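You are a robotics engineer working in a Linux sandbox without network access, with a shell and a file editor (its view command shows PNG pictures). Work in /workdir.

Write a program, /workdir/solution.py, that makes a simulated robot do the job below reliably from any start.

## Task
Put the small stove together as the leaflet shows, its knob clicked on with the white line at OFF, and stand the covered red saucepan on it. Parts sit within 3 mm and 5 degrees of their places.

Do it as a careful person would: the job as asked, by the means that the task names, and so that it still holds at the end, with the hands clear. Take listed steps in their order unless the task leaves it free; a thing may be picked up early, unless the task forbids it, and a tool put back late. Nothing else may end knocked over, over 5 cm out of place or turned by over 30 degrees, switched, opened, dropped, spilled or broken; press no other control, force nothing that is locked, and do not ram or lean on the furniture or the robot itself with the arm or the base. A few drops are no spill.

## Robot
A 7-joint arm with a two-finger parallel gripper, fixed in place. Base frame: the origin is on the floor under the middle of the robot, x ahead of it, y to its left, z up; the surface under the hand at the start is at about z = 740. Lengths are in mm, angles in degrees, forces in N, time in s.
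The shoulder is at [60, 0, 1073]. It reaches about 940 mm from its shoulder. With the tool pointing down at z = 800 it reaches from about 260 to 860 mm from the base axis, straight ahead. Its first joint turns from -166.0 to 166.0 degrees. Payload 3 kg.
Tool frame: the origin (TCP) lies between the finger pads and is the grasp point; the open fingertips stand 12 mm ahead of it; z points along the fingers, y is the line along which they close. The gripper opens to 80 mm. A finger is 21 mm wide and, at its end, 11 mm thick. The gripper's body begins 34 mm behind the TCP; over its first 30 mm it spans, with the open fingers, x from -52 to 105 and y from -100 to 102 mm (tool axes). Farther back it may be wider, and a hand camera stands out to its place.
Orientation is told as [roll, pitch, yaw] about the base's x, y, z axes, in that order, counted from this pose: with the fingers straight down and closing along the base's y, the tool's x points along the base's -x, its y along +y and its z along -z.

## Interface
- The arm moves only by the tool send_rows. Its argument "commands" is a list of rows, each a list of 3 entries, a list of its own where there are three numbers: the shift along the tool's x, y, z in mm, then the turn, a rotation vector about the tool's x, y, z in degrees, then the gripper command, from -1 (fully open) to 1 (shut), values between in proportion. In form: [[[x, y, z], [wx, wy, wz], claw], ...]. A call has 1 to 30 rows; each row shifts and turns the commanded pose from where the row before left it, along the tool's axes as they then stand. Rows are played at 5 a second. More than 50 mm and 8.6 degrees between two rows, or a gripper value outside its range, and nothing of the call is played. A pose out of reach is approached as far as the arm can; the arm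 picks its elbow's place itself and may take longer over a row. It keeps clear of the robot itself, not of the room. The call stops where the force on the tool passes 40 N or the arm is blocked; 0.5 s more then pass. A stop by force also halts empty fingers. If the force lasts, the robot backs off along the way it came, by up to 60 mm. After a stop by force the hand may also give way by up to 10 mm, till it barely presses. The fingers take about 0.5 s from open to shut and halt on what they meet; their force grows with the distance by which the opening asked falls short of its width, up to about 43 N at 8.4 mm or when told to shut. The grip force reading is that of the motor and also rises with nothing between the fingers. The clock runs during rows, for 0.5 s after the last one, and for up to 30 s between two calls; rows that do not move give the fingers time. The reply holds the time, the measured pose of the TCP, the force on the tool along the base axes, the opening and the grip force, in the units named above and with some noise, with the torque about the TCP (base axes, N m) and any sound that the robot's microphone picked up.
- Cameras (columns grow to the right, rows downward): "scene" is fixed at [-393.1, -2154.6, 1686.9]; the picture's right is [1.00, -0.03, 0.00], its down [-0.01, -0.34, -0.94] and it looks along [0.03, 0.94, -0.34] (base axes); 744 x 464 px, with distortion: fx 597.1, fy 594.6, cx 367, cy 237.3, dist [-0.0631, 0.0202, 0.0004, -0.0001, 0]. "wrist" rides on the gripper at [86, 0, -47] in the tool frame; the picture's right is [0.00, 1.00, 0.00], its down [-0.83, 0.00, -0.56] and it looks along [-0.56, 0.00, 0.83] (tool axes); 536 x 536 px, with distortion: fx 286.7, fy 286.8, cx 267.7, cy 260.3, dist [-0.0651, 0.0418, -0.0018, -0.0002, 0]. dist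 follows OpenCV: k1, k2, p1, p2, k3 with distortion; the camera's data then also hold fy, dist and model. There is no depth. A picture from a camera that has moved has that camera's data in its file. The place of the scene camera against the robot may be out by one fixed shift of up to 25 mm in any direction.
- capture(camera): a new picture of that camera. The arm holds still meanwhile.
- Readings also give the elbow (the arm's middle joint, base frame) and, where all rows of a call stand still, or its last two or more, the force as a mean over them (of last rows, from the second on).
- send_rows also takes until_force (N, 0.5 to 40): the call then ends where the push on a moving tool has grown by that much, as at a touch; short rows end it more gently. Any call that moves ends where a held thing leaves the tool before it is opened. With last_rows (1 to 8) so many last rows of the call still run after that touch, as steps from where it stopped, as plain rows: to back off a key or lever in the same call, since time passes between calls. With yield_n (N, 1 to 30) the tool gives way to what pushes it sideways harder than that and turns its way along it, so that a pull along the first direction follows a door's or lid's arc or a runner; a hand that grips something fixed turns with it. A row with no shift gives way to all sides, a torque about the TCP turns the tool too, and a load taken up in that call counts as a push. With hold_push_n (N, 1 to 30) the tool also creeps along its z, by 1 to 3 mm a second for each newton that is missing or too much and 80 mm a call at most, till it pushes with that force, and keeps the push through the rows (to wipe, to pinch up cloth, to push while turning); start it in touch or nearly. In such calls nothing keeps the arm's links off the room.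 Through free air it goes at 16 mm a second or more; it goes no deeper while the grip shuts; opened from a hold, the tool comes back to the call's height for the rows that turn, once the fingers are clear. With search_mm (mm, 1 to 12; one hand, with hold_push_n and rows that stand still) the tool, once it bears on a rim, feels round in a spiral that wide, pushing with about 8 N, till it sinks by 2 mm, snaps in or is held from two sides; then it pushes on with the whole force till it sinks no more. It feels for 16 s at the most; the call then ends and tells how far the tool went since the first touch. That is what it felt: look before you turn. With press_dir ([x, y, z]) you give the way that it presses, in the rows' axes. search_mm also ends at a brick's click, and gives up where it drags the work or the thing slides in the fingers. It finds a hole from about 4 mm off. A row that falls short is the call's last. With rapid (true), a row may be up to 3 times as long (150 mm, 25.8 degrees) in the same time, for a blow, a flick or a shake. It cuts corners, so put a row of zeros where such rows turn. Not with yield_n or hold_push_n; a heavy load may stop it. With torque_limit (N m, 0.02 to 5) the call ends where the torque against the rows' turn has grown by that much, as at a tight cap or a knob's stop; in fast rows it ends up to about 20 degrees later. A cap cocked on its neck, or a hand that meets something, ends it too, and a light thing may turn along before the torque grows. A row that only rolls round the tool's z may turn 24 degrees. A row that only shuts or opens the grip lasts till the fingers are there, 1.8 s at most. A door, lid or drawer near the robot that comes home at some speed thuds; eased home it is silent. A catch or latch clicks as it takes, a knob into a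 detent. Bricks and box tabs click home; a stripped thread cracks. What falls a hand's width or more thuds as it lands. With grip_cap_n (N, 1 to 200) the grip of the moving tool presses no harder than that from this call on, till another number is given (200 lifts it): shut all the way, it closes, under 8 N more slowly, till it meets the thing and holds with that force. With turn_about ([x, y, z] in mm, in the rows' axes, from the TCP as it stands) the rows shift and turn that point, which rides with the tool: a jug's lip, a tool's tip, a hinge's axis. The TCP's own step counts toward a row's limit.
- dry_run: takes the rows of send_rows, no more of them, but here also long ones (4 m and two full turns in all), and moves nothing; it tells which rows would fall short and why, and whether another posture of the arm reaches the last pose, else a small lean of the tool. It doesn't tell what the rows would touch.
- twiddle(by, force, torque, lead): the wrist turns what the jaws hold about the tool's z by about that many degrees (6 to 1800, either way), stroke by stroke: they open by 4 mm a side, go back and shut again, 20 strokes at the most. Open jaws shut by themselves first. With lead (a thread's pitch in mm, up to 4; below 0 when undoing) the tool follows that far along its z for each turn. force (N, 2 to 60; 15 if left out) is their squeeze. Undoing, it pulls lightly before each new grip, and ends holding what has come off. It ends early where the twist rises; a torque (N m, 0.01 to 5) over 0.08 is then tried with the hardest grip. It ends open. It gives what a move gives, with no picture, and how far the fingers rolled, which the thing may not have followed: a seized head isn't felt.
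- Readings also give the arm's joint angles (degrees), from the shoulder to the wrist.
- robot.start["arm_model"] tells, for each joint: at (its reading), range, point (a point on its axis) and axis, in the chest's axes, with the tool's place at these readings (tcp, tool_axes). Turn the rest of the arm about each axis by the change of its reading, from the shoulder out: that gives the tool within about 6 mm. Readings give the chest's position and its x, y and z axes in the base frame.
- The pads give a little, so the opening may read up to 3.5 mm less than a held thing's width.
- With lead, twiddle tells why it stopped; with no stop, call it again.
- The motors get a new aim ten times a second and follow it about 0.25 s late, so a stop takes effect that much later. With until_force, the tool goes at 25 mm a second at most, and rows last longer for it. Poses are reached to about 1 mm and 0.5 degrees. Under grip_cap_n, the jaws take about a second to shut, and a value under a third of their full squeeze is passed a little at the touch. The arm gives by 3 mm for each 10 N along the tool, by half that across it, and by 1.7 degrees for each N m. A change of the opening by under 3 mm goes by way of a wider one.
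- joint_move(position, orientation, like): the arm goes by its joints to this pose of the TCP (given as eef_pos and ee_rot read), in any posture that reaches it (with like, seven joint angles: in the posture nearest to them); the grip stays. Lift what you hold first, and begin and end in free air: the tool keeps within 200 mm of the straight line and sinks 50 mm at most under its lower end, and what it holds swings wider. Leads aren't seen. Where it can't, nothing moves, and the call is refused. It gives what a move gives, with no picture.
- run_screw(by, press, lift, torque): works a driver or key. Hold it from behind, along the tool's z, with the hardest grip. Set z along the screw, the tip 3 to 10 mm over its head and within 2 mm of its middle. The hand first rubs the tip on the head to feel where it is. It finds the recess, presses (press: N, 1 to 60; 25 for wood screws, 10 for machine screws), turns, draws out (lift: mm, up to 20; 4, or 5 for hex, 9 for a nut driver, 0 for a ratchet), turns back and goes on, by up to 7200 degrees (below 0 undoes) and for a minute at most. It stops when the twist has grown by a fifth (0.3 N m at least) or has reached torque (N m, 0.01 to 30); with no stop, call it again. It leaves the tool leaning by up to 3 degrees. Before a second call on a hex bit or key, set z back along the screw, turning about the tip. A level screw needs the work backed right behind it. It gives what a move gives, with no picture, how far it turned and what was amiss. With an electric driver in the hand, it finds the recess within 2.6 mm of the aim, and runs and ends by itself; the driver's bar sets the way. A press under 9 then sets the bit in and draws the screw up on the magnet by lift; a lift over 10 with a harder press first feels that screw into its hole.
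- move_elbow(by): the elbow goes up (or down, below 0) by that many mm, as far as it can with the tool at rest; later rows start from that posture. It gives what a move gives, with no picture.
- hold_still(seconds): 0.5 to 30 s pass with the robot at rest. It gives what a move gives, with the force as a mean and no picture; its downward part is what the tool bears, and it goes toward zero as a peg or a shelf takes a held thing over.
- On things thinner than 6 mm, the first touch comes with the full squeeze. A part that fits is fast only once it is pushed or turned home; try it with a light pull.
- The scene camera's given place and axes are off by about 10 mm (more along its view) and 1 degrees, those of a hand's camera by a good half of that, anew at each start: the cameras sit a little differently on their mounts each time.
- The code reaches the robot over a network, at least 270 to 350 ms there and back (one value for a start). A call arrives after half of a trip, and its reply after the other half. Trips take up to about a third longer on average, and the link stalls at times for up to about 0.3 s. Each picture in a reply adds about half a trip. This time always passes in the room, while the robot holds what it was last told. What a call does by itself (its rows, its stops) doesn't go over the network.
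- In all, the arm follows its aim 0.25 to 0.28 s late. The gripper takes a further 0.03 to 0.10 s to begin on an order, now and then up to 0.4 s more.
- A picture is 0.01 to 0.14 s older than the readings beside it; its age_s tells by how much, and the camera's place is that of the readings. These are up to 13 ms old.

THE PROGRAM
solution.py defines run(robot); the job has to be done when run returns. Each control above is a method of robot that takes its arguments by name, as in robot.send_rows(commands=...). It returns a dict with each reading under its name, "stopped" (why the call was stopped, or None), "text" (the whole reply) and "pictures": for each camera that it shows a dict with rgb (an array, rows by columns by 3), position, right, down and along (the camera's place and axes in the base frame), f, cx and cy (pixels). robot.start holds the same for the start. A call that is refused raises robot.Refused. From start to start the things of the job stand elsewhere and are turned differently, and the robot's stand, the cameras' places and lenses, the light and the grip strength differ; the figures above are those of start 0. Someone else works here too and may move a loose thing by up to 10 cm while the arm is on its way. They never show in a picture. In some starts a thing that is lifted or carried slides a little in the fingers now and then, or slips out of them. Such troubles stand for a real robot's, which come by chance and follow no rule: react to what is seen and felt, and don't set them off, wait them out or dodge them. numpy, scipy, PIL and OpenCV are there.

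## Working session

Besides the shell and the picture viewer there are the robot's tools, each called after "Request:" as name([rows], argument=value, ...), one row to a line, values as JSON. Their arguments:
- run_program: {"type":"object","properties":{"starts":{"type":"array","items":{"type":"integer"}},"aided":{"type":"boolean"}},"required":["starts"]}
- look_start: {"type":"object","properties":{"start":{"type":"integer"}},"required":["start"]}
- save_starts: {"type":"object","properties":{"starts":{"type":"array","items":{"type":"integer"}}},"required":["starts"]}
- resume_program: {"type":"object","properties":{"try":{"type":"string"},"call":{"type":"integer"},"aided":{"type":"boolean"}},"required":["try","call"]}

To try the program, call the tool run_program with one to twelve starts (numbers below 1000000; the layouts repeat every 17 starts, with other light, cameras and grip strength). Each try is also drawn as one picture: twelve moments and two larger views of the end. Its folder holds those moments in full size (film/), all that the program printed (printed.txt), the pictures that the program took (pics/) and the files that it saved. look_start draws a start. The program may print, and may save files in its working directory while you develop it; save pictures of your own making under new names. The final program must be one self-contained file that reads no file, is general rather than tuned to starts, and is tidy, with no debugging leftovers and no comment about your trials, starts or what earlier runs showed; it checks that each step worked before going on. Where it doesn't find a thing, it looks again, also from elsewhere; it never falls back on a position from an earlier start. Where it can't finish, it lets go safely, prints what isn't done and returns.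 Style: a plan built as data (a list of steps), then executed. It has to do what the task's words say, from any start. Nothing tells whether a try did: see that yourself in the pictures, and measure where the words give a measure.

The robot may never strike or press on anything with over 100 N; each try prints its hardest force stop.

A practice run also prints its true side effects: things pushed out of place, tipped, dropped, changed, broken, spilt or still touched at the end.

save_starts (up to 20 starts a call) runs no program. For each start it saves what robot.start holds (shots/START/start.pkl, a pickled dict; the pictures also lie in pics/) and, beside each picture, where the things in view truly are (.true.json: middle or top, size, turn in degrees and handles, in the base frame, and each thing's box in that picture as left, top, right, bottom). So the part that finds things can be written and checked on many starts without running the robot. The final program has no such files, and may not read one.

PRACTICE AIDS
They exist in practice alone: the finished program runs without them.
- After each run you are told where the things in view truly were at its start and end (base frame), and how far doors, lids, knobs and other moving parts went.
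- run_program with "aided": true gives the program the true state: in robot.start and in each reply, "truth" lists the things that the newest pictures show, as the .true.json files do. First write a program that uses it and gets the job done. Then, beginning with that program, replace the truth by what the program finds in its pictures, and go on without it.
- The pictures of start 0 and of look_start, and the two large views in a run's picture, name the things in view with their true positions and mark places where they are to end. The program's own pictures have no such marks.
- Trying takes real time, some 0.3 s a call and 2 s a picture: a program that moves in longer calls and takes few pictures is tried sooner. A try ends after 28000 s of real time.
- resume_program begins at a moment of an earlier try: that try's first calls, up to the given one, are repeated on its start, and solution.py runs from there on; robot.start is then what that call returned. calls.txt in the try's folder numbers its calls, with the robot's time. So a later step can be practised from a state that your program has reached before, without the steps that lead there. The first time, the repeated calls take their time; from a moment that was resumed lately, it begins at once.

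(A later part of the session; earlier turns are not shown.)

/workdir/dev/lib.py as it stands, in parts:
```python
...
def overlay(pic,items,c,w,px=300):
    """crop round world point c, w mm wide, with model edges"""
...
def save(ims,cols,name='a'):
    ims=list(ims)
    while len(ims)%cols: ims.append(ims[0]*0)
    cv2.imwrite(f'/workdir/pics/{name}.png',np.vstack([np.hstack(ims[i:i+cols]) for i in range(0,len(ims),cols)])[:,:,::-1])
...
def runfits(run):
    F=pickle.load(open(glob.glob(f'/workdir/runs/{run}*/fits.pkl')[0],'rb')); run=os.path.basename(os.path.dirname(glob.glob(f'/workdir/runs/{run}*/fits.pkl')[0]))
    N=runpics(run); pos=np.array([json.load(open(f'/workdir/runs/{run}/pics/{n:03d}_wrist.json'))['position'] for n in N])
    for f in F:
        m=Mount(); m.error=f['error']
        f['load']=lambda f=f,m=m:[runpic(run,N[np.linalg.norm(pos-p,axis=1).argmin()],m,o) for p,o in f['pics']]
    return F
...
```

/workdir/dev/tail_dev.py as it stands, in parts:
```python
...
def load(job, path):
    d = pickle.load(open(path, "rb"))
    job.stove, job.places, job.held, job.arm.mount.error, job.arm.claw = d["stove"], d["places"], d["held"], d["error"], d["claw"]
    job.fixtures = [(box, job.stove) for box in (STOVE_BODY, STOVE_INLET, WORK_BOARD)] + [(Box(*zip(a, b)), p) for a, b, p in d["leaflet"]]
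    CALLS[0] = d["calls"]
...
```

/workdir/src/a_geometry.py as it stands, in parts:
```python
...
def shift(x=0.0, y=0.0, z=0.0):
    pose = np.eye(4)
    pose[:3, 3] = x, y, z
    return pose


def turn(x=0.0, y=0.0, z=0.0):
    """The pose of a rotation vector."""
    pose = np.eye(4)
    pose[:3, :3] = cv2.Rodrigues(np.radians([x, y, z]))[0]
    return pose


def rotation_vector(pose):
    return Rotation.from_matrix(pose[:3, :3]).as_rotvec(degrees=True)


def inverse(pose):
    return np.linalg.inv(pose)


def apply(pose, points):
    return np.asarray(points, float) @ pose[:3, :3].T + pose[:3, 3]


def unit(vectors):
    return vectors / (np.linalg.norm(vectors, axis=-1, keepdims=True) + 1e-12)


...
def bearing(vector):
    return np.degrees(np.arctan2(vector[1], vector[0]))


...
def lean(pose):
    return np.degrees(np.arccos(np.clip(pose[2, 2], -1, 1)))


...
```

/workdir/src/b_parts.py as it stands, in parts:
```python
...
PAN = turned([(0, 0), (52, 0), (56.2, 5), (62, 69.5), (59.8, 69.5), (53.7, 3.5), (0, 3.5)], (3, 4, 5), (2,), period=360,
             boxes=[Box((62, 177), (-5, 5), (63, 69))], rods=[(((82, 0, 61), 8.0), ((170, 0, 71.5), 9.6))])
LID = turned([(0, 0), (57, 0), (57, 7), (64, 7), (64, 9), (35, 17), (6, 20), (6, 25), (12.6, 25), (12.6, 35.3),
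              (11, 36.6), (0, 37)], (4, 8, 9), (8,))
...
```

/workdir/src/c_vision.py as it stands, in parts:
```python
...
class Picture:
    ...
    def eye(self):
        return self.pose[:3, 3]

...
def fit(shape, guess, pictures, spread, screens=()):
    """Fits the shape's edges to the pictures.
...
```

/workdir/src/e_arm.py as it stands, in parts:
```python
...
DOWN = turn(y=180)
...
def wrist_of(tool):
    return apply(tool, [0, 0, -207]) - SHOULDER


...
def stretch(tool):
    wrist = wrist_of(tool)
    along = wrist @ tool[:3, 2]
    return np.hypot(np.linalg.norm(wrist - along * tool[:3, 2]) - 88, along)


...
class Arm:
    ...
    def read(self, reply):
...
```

```bash
cd /workdir && sed -n '331,$p' src/g_job.py; cat dev/full.py dev/mk.sh dev/ed.py dev/l.sh
```

```text
        name, arm = step.part, self.arm
        if name not in self.places:
            self.find_again(step)
        grasp, pictures = self.hover(step)
        place = self.places[name]
        arm.grip(grasp.opening)
        arm.move(grasp.tool(place, 25), stride=5.0, until_force=8)
        arm.settle(grasp.tool(place, 25))
        stopped = arm.follow([grasp.tool(place)], 2.5, until_force=5)
        log("  at grasp", stopped and stopped[:18], inverse(grasp.tool(place)) @ arm.pose)
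        if not stopped:
            arm.settle(grasp.tool(place), until_force=5)
        if apart(arm.pose, grasp.tool(place)) > 3:
            self.failed_grasps.append(grasp.tool(place))
            raise Trouble(f"the hand met something on its way to the {name}")
        self.confirm(name, pictures + [arm.picture()], (1.5, 1.5, 1, 2, 2, 2))
        return grasp

    def confirm(self, name, pictures, spread):
        place = self.measure(name, self.places[name], pictures, spread)
        if place is None:
            self.lose(name)
            raise Trouble(f"the {name} is not where it was")
        self.places[name] = place
        return place

    def pick(self, step):
        name, arm = step.part, self.arm
        grasp = self.approach(step)
        tool = arm.pose
        arm.grip(0)
        log("  gripped", arm.opening, arm.force, inverse(tool) @ arm.pose)
        if not grasp.fits(arm.opening):
            self.failed_grasps.append(tool)
            raise Trouble(f"the fingers did not close on the {name}")
        self.held = (name, replace(grasp, pose=inverse(self.places.pop(name)) @ tool))
        arm.move(shift(z=25) @ tool, stride=5.0)
        arm.move(shift(z=HOVER) @ tool, stride=25.0)
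        self.look_at_held()

    def look_at_held(self, strict=True):
        """Takes a picture and sees in it whether the part has shifted in the fingers.  If strict, it has to show."""
        name, grasp = self.held
        picture = self.arm.picture()
        guess, spots = picture.tool @ inverse(grasp.pose), SHAPES[name].surface(8.0)
        for spread in ((2.5, 2.5, 2.5, 6, 6, 4), (6, 6, 6, 15, 15, 10)):
            place = self.measure(name, guess, [picture], spread, resting=False)
            if place is not None:
                before, after = (picture.project(apply(pose, spots)) for pose in (guess, place))
                moved = np.linalg.norm(after - before, axis=1)[picture.shows(before)].mean()
                log("  moved", round(moved, 1))
                if moved > (3.0 if name in PINCHES else 1.0):
                    self.held = (name, replace(grasp, pose=inverse(place) @ picture.tool))
                picture.carried = [(SHAPES[name], place)]
                return picture
        if strict and grasp.firm:
            raise Trouble(f"the {name} is not in the fingers as it was")
        return picture

    def over(self, place, height):
        return shift(z=height) @ place @ self.held[1].pose

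    def lower(self, place, depth):
        """Lowers the held part into a place until it touches down."""
        self.arm.move(self.over(place, depth + 6), stride=5.0, until_force=6)
        self.look_at_held(strict=False)
        self.arm.settle(self.over(place, depth + 6))
        stopped = self.arm.follow([self.over(place, -6)], 1.2, until_force=4)
        log("  down", stopped and stopped[:18], self.arm.force, inverse(place) @ self.arm.pose @ inverse(self.held[1].pose))

    def press_home(self, step, seat):
        """Pushes the held part on until it is heard to click, turning it a little if it does not go down."""
        arm = self.arm
        for twist in (0, 4, -4, 8, -8):
            arm.sounds, place = "", seat @ turn(z=twist)
            self.lower(place, step.depth)
            for _ in range(2):
                if not arm.heard_click() and (arm.pose - self.over(place, 0))[2, 3] < 5:
                    arm.follow([self.over(place, -8)], 0.7, until_force=10)
                    log("  press", arm.sounds, arm.force, inverse(seat) @ arm.pose @ inverse(self.held[1].pose))
            if arm.heard_click():
                self.snapped.add(step.part)
                return
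        raise Trouble(f"the {step.part} did not click on")

    def set_in(self, step, seat):
        self.lower(seat, step.depth)
        if not self.held[1].fits(self.arm.opening):
            raise Trouble(f"the {step.part} has left the fingers")
        if abs((self.arm.pose - self.over(seat, 0))[2, 3]) > 3.5:
            raise Trouble(f"the {step.part} did not go into its place")

    def let_go(self):
        """Opens the fingers, draws back and measures where the part has come to lie."""
        (name, grasp), arm = self.held, self.arm
        place = self.places[name] = arm.pose @ inverse(grasp.pose)
        self.held = None
        arm.grip(min(grasp.opening, grasp.width + 10))
        arm.move(grasp.tool(place, 25), stride=5.0)
        arm.move(grasp.tool(place, 55), stride=15.0)
        arm.grip(FULLY_OPEN)
        pictures = [arm.picture(), self.look(grasp.tool(place, HOVER))]
        if not grasp.firm:
            self.places[name] = identify(PARTS[name], upright(place), pictures, self.obstacles(name)).pose
        self.confirm(name, pictures, (2, 2, 2, 3, 3, 3))

    def set_aside(self):
        place = self.choose_place(self.free_places(self.held[0]))
        if place is None:
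            raise Trouble(f"there is no room to put the {self.held[0]} down")
        self.travel(self.over(place, 60))
        self.lower(place, 20)
        self.let_go()

    def put_on(self, step):
        arm = self.arm
        seat = self.choose_place(self.seats(step), PINCH_COST) if self.held[1].firm else None
        if seat is None:
            return self.set_aside()
        aside = unit(self.over(seat, 0)[:3, 0] * [1, 1, 0])
        pictures = []
        for back, height in ((50, 70), (20, 35)):
            view = self.over(seat, step.depth + height)
            self.go_to(shift(*-aside * back) @ view if arm.can_follow(shift(*-aside * back) @ view) else view)
            pictures.append(self.look_at_held())
        guess = self.places[step.onto]
        result = fit(SHAPES[step.onto], guess, pictures, (1.5, 1.5, 0.5, 0.3, 0.3, 1), self.obstacles(step.onto))
        log("  target", step.onto, result, inverse(guess) @ result.pose)
        if result.score > CLOSE_MATCH and result.points > 60:
            self.places[step.onto] = result.pose
        seat = shift(*self.seats(step)[0][:3, 3] - seat[:3, 3]) @ seat
        (self.press_home if step.snaps else self.set_in)(step, seat)
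        self.let_go()
        log("  seated", inverse(self.true_seat(step)) @ self.places[step.part])

    def recover(self):
        """After a mishap, gets the hand into free air and takes stock of what it holds."""
        arm = self.arm
        if self.held and not self.held[1].fits(arm.opening):
            name, grasp = self.held
            self.last_seen[name] = arm.pose @ inverse(grasp.pose)
            self.held = None
        if not self.held:
            arm.grip(arm.opening + 10)
        if self.room(arm.pose) < 35:
            if arm.follow([shift(z=25) @ arm.pose], 5.0, until_force=15) and self.held:
                with suppress(Trouble):
                    self.let_go()
            arm.follow([shift(z=45) @ arm.pose], 15.0)

    # ------------------------------------------------------------ carrying out the plan

    def on_burner(self, name):
        return name in self.places and np.hypot(*(self.places[name] - self.stove)[:2, 3]) < 40

    def inspect(self):
        """Looks over what is built, from three sides."""
        built = [step.part for step in PLAN if self.on_burner(step.part) or step.part in self.snapped]
        if self.held or not built:
            return
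        self.arm.grip(FULLY_OPEN)
        top = max(self.places[name][2, 3] + SHAPES[name].top for name in built)
        pictures = self.look_from(shift(z=top - BOARD - 30) @ self.stove,
                                  [(-40, -25, towards, 38, 240) for towards in (100, 20, -70)])
        for name in reversed(built):
            shape, screens = SHAPES[name], self.obstacles(name)
            results = [fit(shape, self.places[name], pictures, spread, screens)
                       for spread in ((1, 1, 1, 1, 1, 2), (4, 4, 4, 6, 6, 8))]
            result = results[1] if results[1].score > results[0].score + 0.1 else results[0]
            log("  inspect", name, *results, inverse(self.places[name]) @ result.pose)
            if result.points > 120 and result.score > CLOSE_MATCH:
                self.places[name] = result.pose
            elif result.points > 120 and result.score < 0.25 and name not in self.snapped:
                self.lose(name)

    def fetch_out(self, step):
        """Moves the step's part to a free place."""
        if not self.held:
            self.pick(step)
        self.set_aside()

    def advance(self, step, tries):
        """Makes one try at the step, or first takes off a part that covers its place."""
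        covers = [other for other in PLAN[PLAN.index(step) + 1:] if self.on_burner(other.part) and not step.snaps]
        if self.held and (self.held[0] != step.part or tries % 3 == 0):
            self.set_aside()
        elif covers:
            self.fetch_out(covers[-1])
        else:
            if not self.held:
                self.pick(step)
            self.put_on(step)
            if step.inspect:
                self.inspect()

    def attempt(self, action, *arguments):
        """Runs the action and tidies up after a mishap.  Returns whether it went through."""
        try:
            action(*arguments)
            return True
        except Trouble as trouble:
            log(f"TROUBLE {trouble}")
            with suppress(Trouble):
                self.recover()
                self.inspect()
            return False

    def carry_out(self, plan):
        """Always works at the first step that is not done."""
        for step in plan:
            if step.part in PINCHES and step.part in self.places and self.gets_shut_in(step):
                any(self.attempt(self.fetch_out, step) for _ in range(3))
        tries, done = Counter(), set()
        while True:
            done = {step for step in plan if self.sits(step, 2.2 if step not in done and tries[step] < 3 else 2.9)}
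            step = next((step for step in plan if step not in done and step.part not in self.snapped), None)
            if step is None:
                return
            if tries[step] == ATTEMPTS:
                raise Trouble(f"the {step.part} could not be put in its place")
            tries[step] += 1
            log("STEP", step.part, tries[step])
            self.attempt(self.advance, step, tries[step])

    def withdraw(self):
        """Puts down what is still held and takes the hand well clear."""
        if self.held:
            self.attempt(self.set_aside)
        with suppress(Trouble):
            if self.held:
                self.arm.follow([shift(z=TABLE - self.arm.pose[2, 3]) @ self.arm.pose], 4.0, until_force=4)
                self.let_go()
        with suppress(Trouble):
            self.arm.follow([shift(z=max(0.0, 1120 - self.arm.pose[2, 3])) @ self.arm.pose], 25.0)
_lines = []
def log(*words):
    line = f"#{CALLS[0]} " + " ".join(map(_fmt, words)); _lines.append(line)
    open("log.txt", "w").write("\n".join(_lines) + "\n")
    if words and str(words[0]).startswith("TROUBLE"): print(line[:130])
_run = run
def run(robot):
    _run(Counting(robot)); print("cpu", round(time.process_time()))
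    if "small steel stove" in TRUTH:
        st = TRUTH["small steel stove"]; F = shift(*st["centre"][:2], 746) @ turn(z=st["yaw"] + 90) @ shift(24.5, 10, 0); o = []
        for n, back, x, y, z, yaw, per in (("drip tray",0,0,0,828,0,0),("burner base",0,0,0,840,0,0),("brass flame ring",0,0,0,859,0,0),("burner cap",0,0,0,871,0,0),("small pan support",0,0,0,853,0,90),("stove knob",0,-123,-82,837,0,360),("red saucepan",58,0,0,926,160,360),("red saucepan lid",0,0,0,967,0,0)):
            t = TRUTH.get(n)
            if t is None: o.append("?"); continue
            c = np.array(t["centre"]) - back * turn(z=t["yaw"])[:3, 0]
            o.append(f"{n.split()[-1]} {np.hypot(*(c - apply(F, (x, y, 0)))[:2]):.1f}/{c[2] - z:.0f}" + (f"/{wrap(t['yaw'] - st['yaw'] - yaw, per):.0f}d" if per else "") + (f" TILT{t['tilt']}" if t.get("tilt") else ""))
        print(" | ".join(o))
#!/bin/bash
# usage: dev/mk.sh [experiment file]
cd /workdir
if [ -n "$1" ]; then cat src/[a-z]_*.py dev/tail_dev.py "$@" > solution.py; else cat src/[a-z]_*.py > solution.py; fi
python3 -m py_compile solution.py && echo ok
def sub(path, pairs):
    path='/workdir/src/'+path; s=open(path).read()
    for a,b in pairs:
        assert s.count(a)==1,(path,a,s.count(a))
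        s=s.replace(a,b)
    open(path,'w').write(s)
def between(path,a,b,new):
    path='/workdir/src/'+path; s=open(path).read(); i=s.index(a); j=s.index(b,i) if b else len(s)
    open(path,'w').write(s[:i]+new+s[j:])
#!/bin/bash
# usage: l.sh run from to [pattern to drop]
grep -v -E "settle|moved|inspect${4:+|$4}" /workdir/runs/$1*/log.txt | awk -F'[# ]' -v a=$2 -v b=$3 '$2>=a && $2<=b' | sed 's/ c0.00//g; s/-0\.0\b/0/g; s/\b0\.0\b/0/g; s/  */ /g' | cut -c1-${W:-120}
```

```bash
cd /workdir && cat dev/tail_dev.py; cat dev/t16.py; ls runs | tail -15; ls dev; nproc
```

```text
# ================= development only
import pickle, time, traceback
np.set_printoptions(precision=2, suppress=True, linewidth=200)
def _fmt(w):
    if isinstance(w, Fit): return f"[s{w.score:.2f} c{w.colour:.2f} n{w.points}]"
    if isinstance(w, np.ndarray) and w.shape == (4, 4): return f"({' '.join(f'{v:.1f}' for v in w[:3,3])}|{' '.join(f'{v:.1f}' for v in rotation_vector(w))})"
    if isinstance(w, np.ndarray): return "[" + " ".join(f"{v:.1f}" for v in w) + "]"
    return str(w)[:400]
CALLS = [0]; ARM = []; TRUTH = {}
def log(*words): print(f"#{CALLS[0]}", *map(_fmt, words))
class Counting:
    def __init__(s, r): s._r = r; s.start = r.start; s.Refused = r.Refused
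    def __getattr__(s, n):
        def f(**k):
            CALLS[0] += 1
            r = getattr(s._r, n)(**k)
            for t in r.get("truth") or []:
                if "centre" in t: TRUTH[t["name"]] = t
            if n == "send_rows":
                extra = " | ".join(l for l in r["text"].split("\n") if l.split(":")[0] not in ("time", "eef_pos", "ee_rot", "contact_force", "moment", "grip_width", "gripper_force", "joint angles", "elbow", "chest position", "chest axes", "joints allow a turn about the tool's z of", "mean force"))
                ARM.append(f"#{CALLS[0]} {len(k['commands'])}r {r['eef_pos']} {r['ee_rot']} F{r['contact_force']} w{r['grip_width']} q{r['joint angles']} {extra[:300]}")
                open("arm.txt", "w").write("\n".join(ARM) + "\n")
            return r
        return f
def dump(job, tag):
    pickle.dump(dict(stove=job.stove, leaflet=[(f[0].low, f[0].high, f[1]) for f in job.fixtures[3:]], places=job.places, held=None, error=job.arm.mount.error, claw=job.arm.claw, calls=CALLS[0]), open(f"state_{CALLS[0]}.pkl", "wb"))
    log("state", tag)
def load(job, path):
    d = pickle.load(open(path, "rb"))
    job.stove, job.places, job.held, job.arm.mount.error, job.arm.claw = d["stove"], d["places"], d["held"], d["error"], d["claw"]
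    job.fixtures = [(box, job.stove) for box in (STOVE_BODY, STOVE_INLET, WORK_BOARD)] + [(Box(*zip(a, b)), p) for a, b, p in d["leaflet"]]
    CALLS[0] = d["calls"]
def tries(job, f, *a):
    for k in range(3):
        try: return f(*a)
        except Trouble as t:
            log('TROUBLE', t)
            if job.held: raise
            job.arm.grip(job.arm.opening+10); job.arm.move(shift(z=60) @ job.arm.pose); job.arm.grip(80)
FITS = []
_measure = Job.measure
def _recording(self, name, guess, pictures, spread, *more, **k):
    r = _measure(self, name, guess, pictures, spread, *more, **k)
    FITS.append(dict(call=CALLS[0], name=name, guess=guess, spread=spread, pose=r, pics=[(p.stated[:3, 3], p.opening) for p in pictures], error=self.arm.mount.error))
    pickle.dump(FITS, open("fits.pkl", "wb"))
    return r
Job.measure = _recording
exec(open('/workdir/dev/t12.py').read())
import re
def logjob(run,upto=10**9):
    L=open(glob.glob(f'/workdir/runs/{run}*/log.txt')[0]).read().split('\n')
    P=lambda l:(lambda v:shift(*v[:3])@turn(*v[3:]))([float(x) for x in re.findall(r'\(([^()]*\|[^()]*)\)',l)[-1].replace('|',' ').split()])
    stove=P([l for l in L if ' stove (' in l][0])
    j=Job.__new__(Job); j.arm=FakeArm(); j.fixtures=[]; j.places={}; j.held=None; j.failed_grasps=[]; j.set_stove(stove); j.fixtures+=[(Box((0,150),(-260,260),(-60,300)),stove@shift(230)@turn(y=29))]
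    for l in L:
        m=re.match(r'#(\d+) found (.*) \[',l)
        if m and int(m[1])<=upto: j.places[m[2]]=stove@P(l)
    return j
if len(sys.argv)==1:
  j=logjob('021_start8'); name='drip tray'; place=j.places[name]; others=j.obstacles(name); names=['body','inlet','board','leaf']+[n for n in j.places if n!=name]
  for g in GRASPS[name][::3]:
    tool=g.tool(place); c=[clearance(apply(tool,HAND),[o]) for o in others]
    if min(c)>-25 and stretch(tool)<730: print(round(bearing(apply(inverse(j.stove),tool[:3,3])-apply(inverse(j.stove),place[:3,3]))),round(tool[2,0],1),'st',round(stretch(tool)),'tw',round(twist(tool)),round(min(c)),names[np.argmin(c)],round(way_room(g,place,others)))
016_start2
017_start0
017_start2
018_start10
018_start2
018_start7
019_start10
019_start14
019_start16
019_start7
020_start7
021_start10
021_start5
021_start7
021_start8
ba.py
base.py
cl13.pkl
close.py
data.py
ed.py
full.py
geo.py
k1.py
l.sh
lay0.pkl
lay1.pkl
lay11.pkl
lay12.pkl
lay13.pkl
lay15.pkl
lay2.pkl
lay3.pkl
lay4.pkl
lay5.pkl
lay6.pkl
lay7.pkl
lay9.pkl
lib.py
mk.sh
mont.py
p1.py
sect.py
show.sh
survey_prog.py
t1.py
t10.py
t11.py
t12.py
t13.py
t14.py
t15.py
t16.py
t17.py
t2.py
t3.py
t4.py
t5.py
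t6.py
t7.py
t8.py
t9.py
tail_dev.py
v.py
x1.py
x2.py
x3.py
x4.py
2
```

```bash
cd /workdir && cat dev/v.py dev/lib.py; W=150 dev/l.sh 021_start7 0 2000 | tail -75
```

```text
"""usage: v.py run width cols call... : overlays of the fits made at these calls"""
exec(open('/workdir/dev/lib.py').read())
F=runfits(sys.argv[1]); w=float(sys.argv[2]); cols=int(sys.argv[3]); ims=[]
for c in sys.argv[4:]:
    raw=c.endswith('r'); c=int(c.rstrip('r'))
    f=[f for f in F if f['call']==c][-1]; pose=f['pose'] if f['pose'] is not None else f['guess']; sh=SHAPES[f['name']]
    im=overlay(f['load']()[-1],[] if raw else [(sh,pose)],apply(pose,[0,0,sh.top/2]),w,min(400,1600//cols))
    cv2.putText(im,f"{c} {f['name']} {'' if f['pose'] is not None else 'NONE'}",(3,14),0,.5,(255,255,0),1); ims.append(im)
save(ims,cols)
import glob,pickle,sys,time
for f in sorted(glob.glob('/workdir/src/[a-y]_*.py')): exec(compile(open(f).read(),f,'exec'))
np.set_printoptions(precision=2,suppress=True,linewidth=200)
def overlay(pic,items,c,w,px=300):
    """crop round world point c, w mm wide, with model edges"""
    u=pic.project(np.array(c,float)); d=np.linalg.norm(pic.eye-c); half=w/2/d*287; s=px/(2*half)
    M=np.array([[-s,0,px/2+s*u[0]],[0,-s,px/2+s*u[1]]])
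    im=cv2.warpAffine((255*(pic.rgb/255.)**.7).astype(np.uint8),M,(px,px),flags=cv2.INTER_CUBIC)
    for shape,pose in items:
        pts,_=shape.outline(apply(inverse(pose),pic.eye),w/60)
        q=pic.project(apply(pose,pts)); ok=pic.shows(q)
        for (x,y),o in zip(q@M[:,:2].T+M[:,2],ok): cv2.circle(im,(int(x*16),int(y*16)),14,(0,255,0) if o else (255,0,255),-1,cv2.LINE_AA,4)
    return im
def save(ims,cols,name='a'):
    ims=list(ims)
    while len(ims)%cols: ims.append(ims[0]*0)
    cv2.imwrite(f'/workdir/pics/{name}.png',np.vstack([np.hstack(ims[i:i+cols]) for i in range(0,len(ims),cols)])[:,:,::-1])
def desc(p): return f"{p[:3,3]} lean {lean(p):.1f} hd {heading(p):.1f}"
import json,os
def runpic(run,n,mount,opening=80):
    f=f'/workdir/runs/{run}/pics/{n:03d}_wrist'
    d=json.load(open(f+'.json')); d['rgb']=cv2.imread(f+'.png')[:,:,::-1]
    return Picture(d,opening,mount)
def runpics(run): return sorted(int(os.path.basename(f)[:-10]) for f in glob.glob(f'/workdir/runs/{run}/pics/*_wrist.png'))
def runmount(f):
    m=Mount(); m.error=pickle.load(open(f,'rb'))['error']; return m
def runfits(run):
    F=pickle.load(open(glob.glob(f'/workdir/runs/{run}*/fits.pkl')[0],'rb')); run=os.path.basename(os.path.dirname(glob.glob(f'/workdir/runs/{run}*/fits.pkl')[0]))
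    N=runpics(run); pos=np.array([json.load(open(f'/workdir/runs/{run}/pics/{n:03d}_wrist.json'))['position'] for n in N])
    for f in F:
        m=Mount(); m.error=f['error']
        f['load']=lambda f=f,m=m:[runpic(run,N[np.linalg.norm(pos-p,axis=1).argmin()],m,o) for p,o in f['pics']]
    return F
def polish(shape,pose,P,spread):
    change=np.zeros(6); spread=np.array(spread,float)*[1,1,1,1,1,bool(shape.period)]
    for blur in (1.2,.8,.8):
        profiles,slopes=edge_profiles(shape,nudged(shape,pose,change),P,(),4.0); rows=np.arange(len(profiles)); ticks=np.arange(profiles.shape[1])*PROFILE_STEP-4
        merit=ridges(profiles,0.1)*np.exp(-0.5*(ticks/blur)**2); index=merit[:,1:-1].argmax(1)+1
        left,top,right=(profiles[rows,index+k] for k in (-1,0,1)); offset=ticks[index]+PROFILE_STEP*((right-left)/(2*(2*top-left-right)+1e-9)).clip(-.5,.5); weight=merit[rows,index]
        st=4/(spread+1e-4)**2; change+=np.linalg.solve((slopes.T*weight)@slopes+np.diag(st),(slopes.T*weight)@offset-st*change)
    return Fit(nudged(shape,pose,change),weight.mean(),len(weight))
def tune(mk,x,DATA,steps=(.3,.15)):
    def ev(x): S=mk(x); return [polish(S,g,P,sp) for P,g,sp in DATA]
    x=np.array(x,float); best=np.mean([r.score for r in ev(x)]); print(x,best)
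    for st in steps:
        for i in range(len(x)):
            for d in (st,-st):
                for k in range(6):
                    y=x.copy(); y[i]+=d; sc=np.mean([r.score for r in ev(y)])
                    if sc>best+.001: best,x=sc,y
                    else: break
        print(x,best)
    return x,ev(x)
#354 measure saucepan 2 [s0.74 n564] (-0.1 0 0.1|0 0 -0.3) 0
#358 at grasp None (0.8 1.1 1.4|-0.1 0.1 0.2)
#361 measure saucepan 3 [s0.62 n786] (0.1 0 -0.4|0 0 0) 0
#362 gripped 18.3 [0.1 0.8 -0.6] (-0.2 0 -0.1|0.1 0 0)
#365 measure saucepan 1 [s0.63 n179] (-0.3 0.1 0.2|-0.1 -0.8 -0.3) 0.6
#370 measure saucepan 1 [s0.43 n170] (1.1 -1.4 -4.8|-0.4 -4.2 0.6) 4.0
#373 measure saucepan 1 [s0.66 n182] (4.4 1.5 -5.1|1.1 -1.5 -0.2) 1.7
#373 target pan support [s0.01 n198] (0.2 -0.2 0|0 0 0)
#375 measure saucepan 1 [s0.84 n186] (1.5 -0.3 -1.8|-1.1 -0.3 -0.6) 1.0
#378 down stopped in row 11: [0.3 0.2 -2.5] (0.2 0.6 0.7|0 0.1 0)
#385 measure saucepan 2 [s0.81 n642] (0.2 0.2 -0.6|0 -0.1 0.3) 0
#385 seated (0 1.4 0.2|0 0 0.3)
#385 STEP lid 1
#387 grasp lid 0.03 (676.2 -253.6 780.1|0.4 0 60.0) 25.2 True
#389 measure lid 1 [s0.80 n177] (0.2 0.2 0.5|-0.3 -0.2 0) 0
#391 measure lid 2 [s0.77 n375] (0.1 -0.2 0.1|0 0 0) 0
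#395 at grasp None (1.2 -2.5 -0.5|0.2 -0.1 0.4)
#398 measure lid 3 [s0.69 n572] (0.1 -0.1 0.3|0 0 0) 0
#399 gripped 24.7 [0.1 0.1 3.4] (0.4 1.4 -0.1|-0.2 0.5 0)
#402 measure lid 1 [s0.61 n151] (1.5 -0.1 0|1.1 -0.6 0) 1.2
#406 measure lid 1 [s0.63 n144] (0.1 0.2 -0.1|-0.4 0.1 0) 0.3
#409 measure lid 1 [s0.61 n152] (-0.1 -0.2 0|-0.2 -0.1 0) 0
#409 target saucepan [s0.39 n399] (1.2 2.6 -0.1|-0.1 0.4 -0.9)
#411 measure lid 1 [s0.65 n153] (-0.2 -0.1 0|-0.3 -0.2 0) 0.6
#412 down stopped in row 7: [-0.1 0.4 1.1] (-0.5 0.3 7.5|-0.4 0 -0.2)
#412 TROUBLE the lid did not go into its place
#414 STEP lid 2
#418 measure lid 1 [s0.67 n151] (0.2 0.3 0|-0.1 -0.2 0) 0.1
#421 measure lid 1 [s0.64 n151] (0 0 0|0.1 -0.4 0) 0.4
#421 target saucepan [s0.75 n406] (3.7 3.5 0.3|-0.2 -0.1 -1.0)
#423 measure lid 1 [s0.65 n156] (-0.8 0.5 -2.4|1.6 1.8 0) 2.5
#425 down stopped in row 13: [0.7 -0.5 0.1] (-0.6 -0.1 0.9|0 -0.1 -0.1)
#432 measure lid 2 [s0.72 n372] (0 0.3 -0.4|0 0.1 0) 0
#432 seated (-3.5 4.8 0.5|0 0 -15.1)
#442 STEP saucepan 2
#444 grasp lid 0 (612.0 -27.1 983.1|0 -0.1 45.0) 25.2 True
#446 measure lid 1 [s0.77 n177] (0.4 0.1 -0.4|0 0.1 0) 0
#448 measure lid 2 [s0.72 n375] (-0.2 -0.1 0.2|0 0 0) 0
#451 at grasp None (0.4 -1.0 1.3|0 0.1 -0.2)
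#453 measure lid 3 [s0.67 n572] (-0.1 -0.1 0.4|0 0 0) 0
#454 gripped 24.9 [0.8 -0.7 1.3] (0.1 -0.1 0.3|0.1 0 0)
#457 measure lid 1 [s0.62 n146] (0.8 -0.5 0.4|0.2 0 0) 0.2
#461 measure lid 1 [s0.73 n155] (-1.4 0.4 -2.9|2.3 2.8 0) 3.8
#464 down stopped in row 23: [-0.3 0.6 0.8] (-0.6 -0.1 -0.8|0.1 0.1 0)
#471 measure lid 2 [s0.78 n372] (-0.5 0.3 0.5|-0.1 -0.1 0) 0
#471 STEP saucepan 3
#473 grasp saucepan 1.03 (646.1 64.1 950.8|-0.2 0.2 69.5) 18 True
#475 measure saucepan 1 [s0.84 n285] (0.2 0.2 0|0 -0.2 -0.1) 0
#477 measure saucepan 2 [s0.78 n562] (0.1 0 -0.1|0 0 0) 0
#480 at grasp None (-0.1 -0.2 1.5|-0.1 -0.1 0.1)
#482 measure saucepan 3 [s0.74 n786] (0.1 -0.1 -0.2|0 0 0) 0
#483 gripped 18.4 [0.6 -0.3 0] (0 -0.1 0.2|0 0 0)
#486 measure saucepan 1 [s0.76 n181] (-0.4 0 0.3|-0.3 -1.2 -0.2) 1.2
#490 measure saucepan 1 [s0.77 n180] (0.1 0 -0.1|-0.2 -0.1 -0.1) 0.4
#493 measure saucepan 1 [s0.78 n181] (0.2 0 -0.2|-0.2 0.1 -0.1) 0.5
#493 target pan support [s0.02 n126] (0 -0.2 0|0 0 0)
#495 measure saucepan 1 [s0.77 n180] (0.1 0 -0.2|-0.3 -0.1 -0.3) 0.2
#496 down stopped in row 11: [0.3 -0.4 -2.2] (-0.7 -0.5 1.7|0 0.1 -0.1)
#503 measure saucepan 2 [s0.78 n571] (0.8 0.1 -1.4|0 -0.1 0.1) 0
#503 seated (-0.3 0.2 0.3|0 0 0)
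#503 STEP lid 3
#505 grasp lid 0 (506.0 -300.9 780.7|0 0 10.1) 25.2 True
#507 measure lid 1 [s0.84 n177] (0 0 -0.2|0 0 0) 0
#509 measure lid 2 [s0.79 n375] (0.1 -0.1 0.2|0 0 0) 0
#512 at grasp None (-1.0 -0.2 0.1|-0.2 0 -0.2)
#513 measure lid 3 [s0.74 n573] (-0.1 0 0.3|0 0 0) 0
#514 gripped 24.5 [0.6 1.3 0] (0.1 0.1 0.3|0.1 -0.1 0)
#517 measure lid 1 [s0.63 n145] (0.1 -0.2 0.4|0.7 0 0) 0.7
#521 measure lid 1 [s0.68 n155] (0.6 -0.1 -1.9|-0.9 -1.3 0) 1.5
#524 measure lid 1 [s0.70 n155] (0 0 0|0 0 0) 0.4
#524 target saucepan [s0.72 n389] (-0.1 -0.2 0.2|-0.2 -0.1 -0.2)
#526 measure lid 1 [s0.68 n154] (0.1 0.1 0|0 0.1 0) 0.2
#528 down stopped in row 13: [0.1 -0.4 -0.9] (0.2 0 0.9|0.1 0.1 -0.2)
#535 measure lid 2 [s0.73 n372] (0 1.1 -0.4|-0.1 -0.1 0) 0
#535 seated (0.7 0.6 0.5|0 0 -30.2)
```

```bash
cd /workdir && cat > dev/t18.py <<'E'
exec(open('/workdir/dev/lib.py').read())
F=runfits('021_start7')
pan=[f for f in F if f['call']==385 and f['name']=='saucepan'][-1]
ims=[]
P=pan['pose']
for f in F:
    if f['call'] in (385,406,409,411,418,421):
        p=f['load']()[-1]
        if f['name']=='lid': p.carried=[(LID,f['pose'])]
        r=fit(PAN,P,[p],(4,4,1,.5,.5,2))
        print(f['call'],f['name'],round(r.score,2),r.points,(inverse(P)@r.pose)[:3,3],rotation_vector(inverse(P)@r.pose))
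        ims.append(overlay(p,[(PAN,P)],apply(P,[0,0,69]),220,400))
save(ims,3)
E
python3 dev/t18.py; sed -n '/^#38[0-9] /p;/^#39[0-9] /p;/^#40[0-9] /p;/^#41[0-4] /p' runs/021_start7/arm.txt | cut -c1-170
```

```text
385 saucepan 0.87 340 [ 0.15 -0.05  0.04] [-0.11 -0.17 -0.07]
406 lid 0.81 226 [3.99 3.87 0.11] [-0.2  -0.27 -0.  ]
409 lid 0.74 169 [3.77 3.73 0.12] [-0.05  0.   -1.32]
411 lid 0.64 17 [ 2.72 -1.73  0.02] [-0.   -0.02  0.  ]
418 lid 0.8 230 [3.86 3.47 0.27] [-0.19 -0.3  -0.  ]
421 lid 0.75 174 [3.7  3.67 0.1 ] [-0.14 -0.01 -1.08]
#380 5r [647.9, 62.5, 975.4] [0.5, 7.0, 70.4] F[0.3, -0.3, -0.2] w28.2 q[27.5, 16.1, -21.1, 112.7, -0.3, 55.8, -63.2] 
#381 6r [649.3, 60.6, 1006.5] [0.5, 7.0, 70.4] F[0.1, 0.0, 0.8] w28.2 q[27.3, 14.0, -21.2, 110.6, -1.2, 59.9, -63.2] 
#382 1r [649.3, 60.6, 1006.3] [0.5, 7.0, 70.4] F[0.6, -0.4, 0.1] w80.0 q[27.3, 14.0, -21.2, 110.6, -1.2, 59.9, -63.2] 
#384 5r [648.0, 61.0, 1081.1] [0.5, 7.0, 70.4] F[0.5, -0.2, -0.9] w80.0 q[27.3, 9.7, -20.9, 104.8, -2.8, 69.7, -62.8] 
#386 1r [648.0, 60.8, 1081.1] [0.5, 7.0, 70.4] F[-0.7, -0.3, -0.6] w80.0 q[27.2, 9.7, -20.9, 104.7, -2.8, 69.7, -62.8] 
#388 18r [677.1, -253.6, 910.4] [0.2, -0.1, 60.2] F[0.0, -0.2, 0.5] w80.0 q[1.6, 34.2, -27.6, 98.7, 19.5, 52.1, -94.3] 
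#390 10r [679.1, -254.2, 835.5] [0.2, -0.1, 60.2] F[-0.4, -0.1, -0.1] w80.0 q[-1.2, 41.5, -23.9, 98.2, 22.4, 45.3, -96.0] 
#392 1r [679.1, -254.7, 835.7] [-0.1, 0.0, 60.2] F[0.0, 0.1, 0.8] w46.1 q[-1.1, 41.4, -24.0, 98.4, 22.3, 44.8, -95.9] 
#393 6r [676.9, -253.0, 806.6] [-0.1, 0.0, 60.2] F[0.3, -0.4, 0.0] w46.1 q[-2.0, 44.1, -22.5, 98.4, 23.3, 42.1, -96.5] 
#394 1r [676.7, -254.1, 805.5] [-0.1, 0.0, 59.7] F[0.1, -0.2, -0.2] w46.1 q[-2.1, 44.2, -22.5, 98.4, 23.4, 42.0, -96.1] 
#395 10r [678.6, -256.0, 781.2] [-0.2, 0.0, 59.6] F[0.2, -0.2, -0.9] w46.1 q[-2.2, 47.5, -22.5, 96.8, 25.7, 40.6, -97.4] the forearm leant on something, up to 5 N
#396 1r [678.2, -254.2, 781.3] [-0.3, -0.1, 60.1] F[0.7, -0.5, 0.2] w46.1 q[-2.1, 47.4, -22.3, 97.1, 25.6, 40.3, -97.8] the forearm leant on something, up to 7 N
#397 1r [678.2, -254.1, 780.9] [-0.4, -0.2, 60.1] F[-1.4, 1.0, -0.5] w46.1 q[-2.2, 47.4, -22.2, 97.2, 25.7, 40.2, -97.8] the forearm leant on something, up to 8 N
#399 1r [676.8, -253.8, 781.0] [-0.2, 0.3, 60.1] F[0.1, 0.1, 3.4] w24.7 q[-1.9, 47.3, -22.5, 97.4, 25.3, 40.3, -97.5] the forearm leant on something, up to 10 N
#400 6r [677.9, -254.4, 805.5] [-0.1, -0.1, 60.0] F[-0.3, 0.7, -0.3] w24.7 q[-1.7, 44.6, -23.1, 98.0, 24.3, 42.4, -97.0] 
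#401 8r [676.9, -252.7, 910.9] [-0.2, -0.1, 60.1] F[0.0, -0.1, -0.3] w24.7 q[2.1, 34.0, -28.0, 99.2, 19.7, 51.5, -94.3] 
#405 20r [650.4, 1.4, 1058.3] [-0.3, 0.9, 45.6] F[-0.1, -0.3, -0.9] w24.7 q[22.3, 8.8, -23.1, 110.0, 2.9, 62.4, -47.4] 
#408 5r [629.6, -16.4, 1025.2] [-0.3, 0.9, 45.1] F[0.8, -0.2, -0.5] w24.7 q[21.4, 7.1, -23.5, 117.2, 2.4, 56.7, -48.3] 
#410 8r [616.0, -32.2, 995.0] [-0.5, 1.3, 45.1] F[-0.4, 0.1, -1.7] w24.7 q[20.4, 7.3, -23.9, 121.8, 2.1, 52.1, -49.7] 
#412 16r [615.7, -30.9, 989.9] [-0.6, 1.3, 45.1] F[-0.1, 0.4, 1.1] w24.7 q[20.4, 7.6, -23.8, 122.2, 2.2, 51.2, -49.7] stopped in row 7: the force on the tool changed by a
#413 6r [614.3, -32.0, 1015.8] [-0.5, 1.3, 45.1] F[0.4, 0.2, -0.7] w24.7 q[20.4, 5.4, -23.8, 120.8, 1.0, 54.8, -49.0] 
#414 7r [614.4, -31.9, 1060.7] [-0.5, 1.3, 45.1] F[0.1, 0.4, -1.6] w24.7 q[20.3, 2.4, -23.5, 117.4, -0.4, 61.0, -48.0] 
```

View /workdir/pics/a.png

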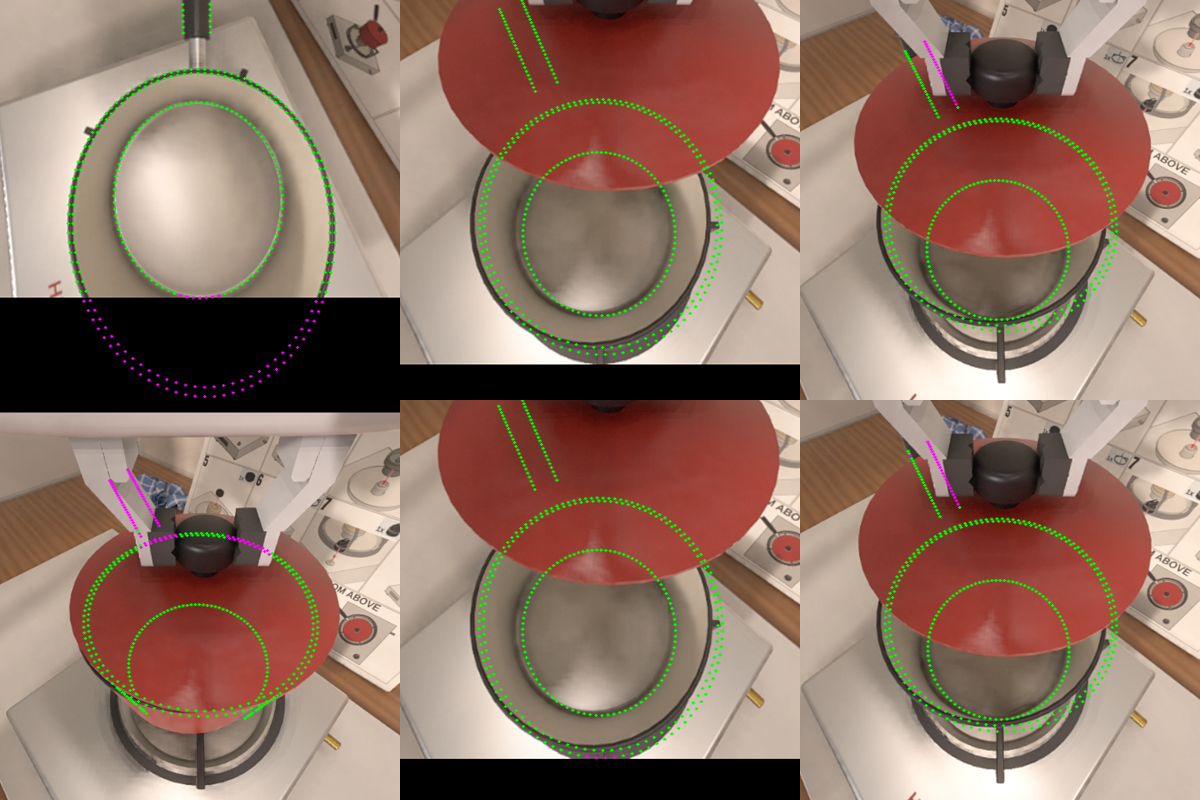

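```bash
cd /workdir && grep -H "leant" runs/*/arm.txt | sed 's/runs.//; s/.arm.txt//' | cut -c1-190; echo; cat runs/*/arm.txt | sed 's/.*\] //' | sed 's/[0-9.]\+/N/g' | cut -c1-110 | sort | uniq -c | sort -rn | head -20; python3 - <<'E'
import pickle,glob
f=sorted(glob.glob('/workdir/shots/*/start.pkl'))[0]
d=pickle.load(open(f,'rb')); print(f, d.keys()); print(d['arm_model'])
E
```

```text
021_start7:#395 10r [678.6, -256.0, 781.2] [-0.2, 0.0, 59.6] F[0.2, -0.2, -0.9] w46.1 q[-2.2, 47.5, -22.5, 96.8, 25.7, 40.6, -97.4] the forearm leant on something, up to 5 N
021_start7:#396 1r [678.2, -254.2, 781.3] [-0.3, -0.1, 60.1] F[0.7, -0.5, 0.2] w46.1 q[-2.1, 47.4, -22.3, 97.1, 25.6, 40.3, -97.8] the forearm leant on something, up to 7 N
021_start7:#397 1r [678.2, -254.1, 780.9] [-0.4, -0.2, 60.1] F[-1.4, 1.0, -0.5] w46.1 q[-2.2, 47.4, -22.2, 97.2, 25.7, 40.2, -97.8] the forearm leant on something, up to 8 N
021_start7:#399 1r [676.8, -253.8, 781.0] [-0.2, 0.3, 60.1] F[0.1, 0.1, 3.4] w24.7 q[-1.9, 47.3, -22.5, 97.4, 25.3, 40.3, -97.5] the forearm leant on something, up to 10 N

    792 
     82 joints allow a turn about the tool's z of: [N, -N]
     24 stopped in row N: the force on the tool changed by as much as was asked; the commanded pose now lies on the ro
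      4 | joints allow a turn about the tool's z of: [N, -N]
      4 the forearm leant on something, up to N N
      2 out of reach, approached as far as the arm can: row N (row N: the arm is stretched; short by N mm and N degree
      2 heard: snap | stopped in row N: the force on the tool changed by as much as was asked; the commanded pose now 
      1 heard: thud | stopped in row N: the held thing left the tool; the commanded pose is now the measured one
/workdir/shots/0/start.pkl dict_keys(['stopped', 'text', 'time', 'eef_pos', 'ee_rot', 'contact_force', 'moment', 'grip_width', 'gripper_force', 'joint angles', 'elbow', 'chest position', 'chest axes', 'pictures', 'arm_model'])
{'at': [27.11, -36.29, -3.89, 148.49, -2.49, 67.76, 24.89], 'range': [[-164.0, 164.0], [-99.0, 99.0], [-164.0, 164.0], [6.0, 174.0], [-164.0, 164.0], [-33.0, 179.0], [-209.0, 119.0]], 'point': [[60.0, 0.0, 0.0], [60.0, 0.0, 0.0], [-106.5, -85.2, 254.7], [-44.9, -60.0, 303.4], [307.3, 99.7, 234.4], [307.3, 99.7, 234.4], [387.1, 136.7, 127.4]], 'axis': [[0.0, 0.0, 1.0], [-0.4558, 0.8901, 0.0], [-0.5268, -0.2697, 0.8061], [-0.406, 0.913, 0.0402], [0.8394, 0.39, -0.3785], [-0.4213, 0.9069, 0.0], [-0.0001, 0.0, -1.0]], 'slides': [False, False, False, False, False, False, False], 'tcp': [387.1, 136.7, 27.4], 'tool_axes': [[-1.0, -0.0005, 0.0001], [-0.0006, 1.0, 0.0], [-0.0001, 0.0, -1.0]]}
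```

```bash
cd /workdir && ls runs/021_start7 runs/021_start7/film; cat dev/t12.py
```

```text
runs/021_start7:
arm.txt
calls.txt
film
film.png
fits.pkl
log.txt
pics
printed.txt
solution.py

runs/021_start7/film:
00_0s.png
01_27s.png
02_105s.png
03_135s.png
04_178s.png
05_225s.png
06_314s.png
07_389s.png
08_485s.png
09_607s.png
10_845s.png
11_970s.png
exec(open('/workdir/dev/lib.py').read())
class FakeArm:
    opening=80
    def can_follow(s,*g): return True
def log(*w): pass
def mkjob(s,upto):
    stove,places,leaf=pickle.load(open(f'/workdir/dev/lay{s}.pkl','rb'))
    j=Job.__new__(Job); j.arm=FakeArm(); j.fixtures=[]; j.places=places; j.held=None; j.failed_grasps=[]; j.set_stove(stove); j.fixtures+= [(Box(*zip(a,b)),p) for a,b,p in leaf]
    for st in PLAN[:upto]: j.places[st.part]=j.true_seat(st)
    return j
if __name__=='__main__' and len(sys.argv)>1 and sys.argv[1]=='go':
  for s,name,ups in ((5,'knob',(4,5)),(6,'knob',(4,5)),(0,'knob',(4,5)),(13,'knob',(4,5)),(1,'knob',(4,5)),(15,'flame ring',(2,))):
    for up in ups:
        j=mkjob(s,up); place=j.places[name]; others=j.obstacles(name); R=[]
        for g in GRASPS[name]:
            tool=g.tool(place)
            if twist(tool)>155: continue
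            R.append((min(clearance(apply(tool,HAND),others),(712-stretch(tool))),clearance(apply(tool,finger_points(round(g.opening))),others),stretch(tool),g.width,lean(g.pose@DOWN),heading(inverse(j.stove)@tool@DOWN),g))
        R=[r for r in R if r[1]>.8]
        R.sort(key=lambda r:-r[0])
        print(s,up,name)
        for r in R[:3]: print('    ',np.array(r[:6]),[round(clearance(apply(r[6].tool(place),HAND),[o]),0) for o in others[:4]])
```

```bash
cd /workdir && cat > dev/t19.py <<'E'
exec(open('/workdir/dev/lib.py').read())
import re
M=pickle.load(open('/workdir/shots/0/start.pkl','rb'))['arm_model']
def fk(q):
    T=np.eye(4); out=[]
    for a,p,ax,qq in zip(M['at'],M['point'],M['axis'],q):
        p=np.array(p)+[0,0,1073]
        out.append((apply(T,p),T[:3,:3]@ax))
        T=T@shift(*p)@turn(*np.array(ax)*(qq-a))@shift(*-p)
    return out,apply(T,np.array(M['tcp'])+[0,0,1073])
R=[]
for f in glob.glob('/workdir/runs/*/arm.txt'):
    for l in open(f):
        m=re.match(r'#(\d+) \d+r (\[.*?\]) (\[.*?\]) F.*? q(\[.*?\])',l)
        if not m: continue
        p,r,q=map(eval,m.groups()[1:]); J,tcp=fk(q)
        tool=shift(*p); tool[:3,:3]=Rotation.from_euler('xyz',r,degrees=True).as_matrix()@DOWN[:3,:3]
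        w=wrist_of(tool); side=unit(np.cross(w,tool[:3,2]))
        dev=np.degrees(np.arctan2(np.cross(side,J[5][1])@-tool[:3,2],side@J[5][1]))
        R.append((dev,q[2],q[4],p[2],bearing(w),lean(tool@DOWN),stretch(tool),np.linalg.norm(tcp-p)))
        if 'leant' in l: print(dev,J[5],J[3][0],side)
R=np.array(R); low=R[R[:,3]<830]
print(np.percentile(low,[0,2,10,50,90,98,100],axis=0))
print(low[np.argsort(-abs(low[:,0]))[::12]][:25])
E
python3 dev/t19.py
```

```text
-15.352005188329406 (array([ 608.17, -202.36,  988.6 ]), array([0.61, 0.79, 0.  ])) [ 343.03  -42.42 1230.32] [ 0.38  0.92 -0.  ]
-15.216719654573968 (array([ 607.75, -199.92,  987.6 ]), array([0.61, 0.79, 0.  ])) [ 342.91  -41.65 1230.74] [0.38 0.92 0.  ]
-15.323392383441506 (array([ 607.18, -200.12,  986.86]), array([0.61, 0.79, 0.  ])) [ 342.88  -42.02 1230.7 ] [0.38 0.92 0.  ]
-15.162183969637393 (array([ 606.72, -199.55,  987.52]), array([ 0.61,  0.79, -0.  ])) [ 342.69  -40.92 1231.32] [ 0.38  0.93 -0.01]
[[-23.34 -40.4  -98.7  760.7  -37.19   0.   328.2    0.09]
 [-22.17 -39.49 -92.58 761.72 -36.8    0.1  343.92   0.12]
 [-15.23 -27.8  -64.8  764.9  -34.03   0.14 377.69   0.27]
 [  1.29  -5.1   -2.25 790.65  28.44  10.   566.04   0.63]
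 [ 44.66  15.19  24.4  819.52  93.45  24.1  693.1    1.07]
 [ 68.77  21.53  42.51 827.95  94.62  38.2  706.19   1.23]
 [ 73.56  22.8   43.7  829.8   98.82  38.3  706.26   1.26]]
[[ 73.56  10.1  -98.7  764.3   92.02  24.   351.35   0.79]
 [ 58.44  22.8  -81.8  817.9   90.52  24.1  377.59   0.9 ]
 [ 39.86  15.   -62.2  789.1   91.5   24.2  494.93   0.66]
 [ 22.66 -18.7  -34.   821.5   23.97  38.1  498.18   0.62]
 [-17.69 -39.6   42.6  790.5  -35.81   0.14 671.79   1.23]
 [-14.46 -20.4   20.6  805.8  -33.95   0.1  455.19   0.46]
 [ 11.94  10.9  -21.5  777.    73.31  20.1  619.32   0.46]
 [ 10.2   16.9  -14.9  822.2   94.61   0.14 483.87   0.9 ]
 [ -9.29 -26.3   14.2  775.1   26.27  10.   538.62   0.29]
 [ -6.48 -11.9   19.6  778.3   55.78  16.95 706.2    0.59]
 [ -4.79  -6.4    6.8  812.    15.7    0.42 440.83   0.67]
 [ -3.15 -22.7    4.7  761.5   52.79  19.01 511.01   0.17]
 [  2.24   3.7   -3.8  798.5   23.88   0.22 597.97   0.13]
 [  0.29  10.4   -0.6  764.5   22.05  10.3  675.18   0.35]]
```

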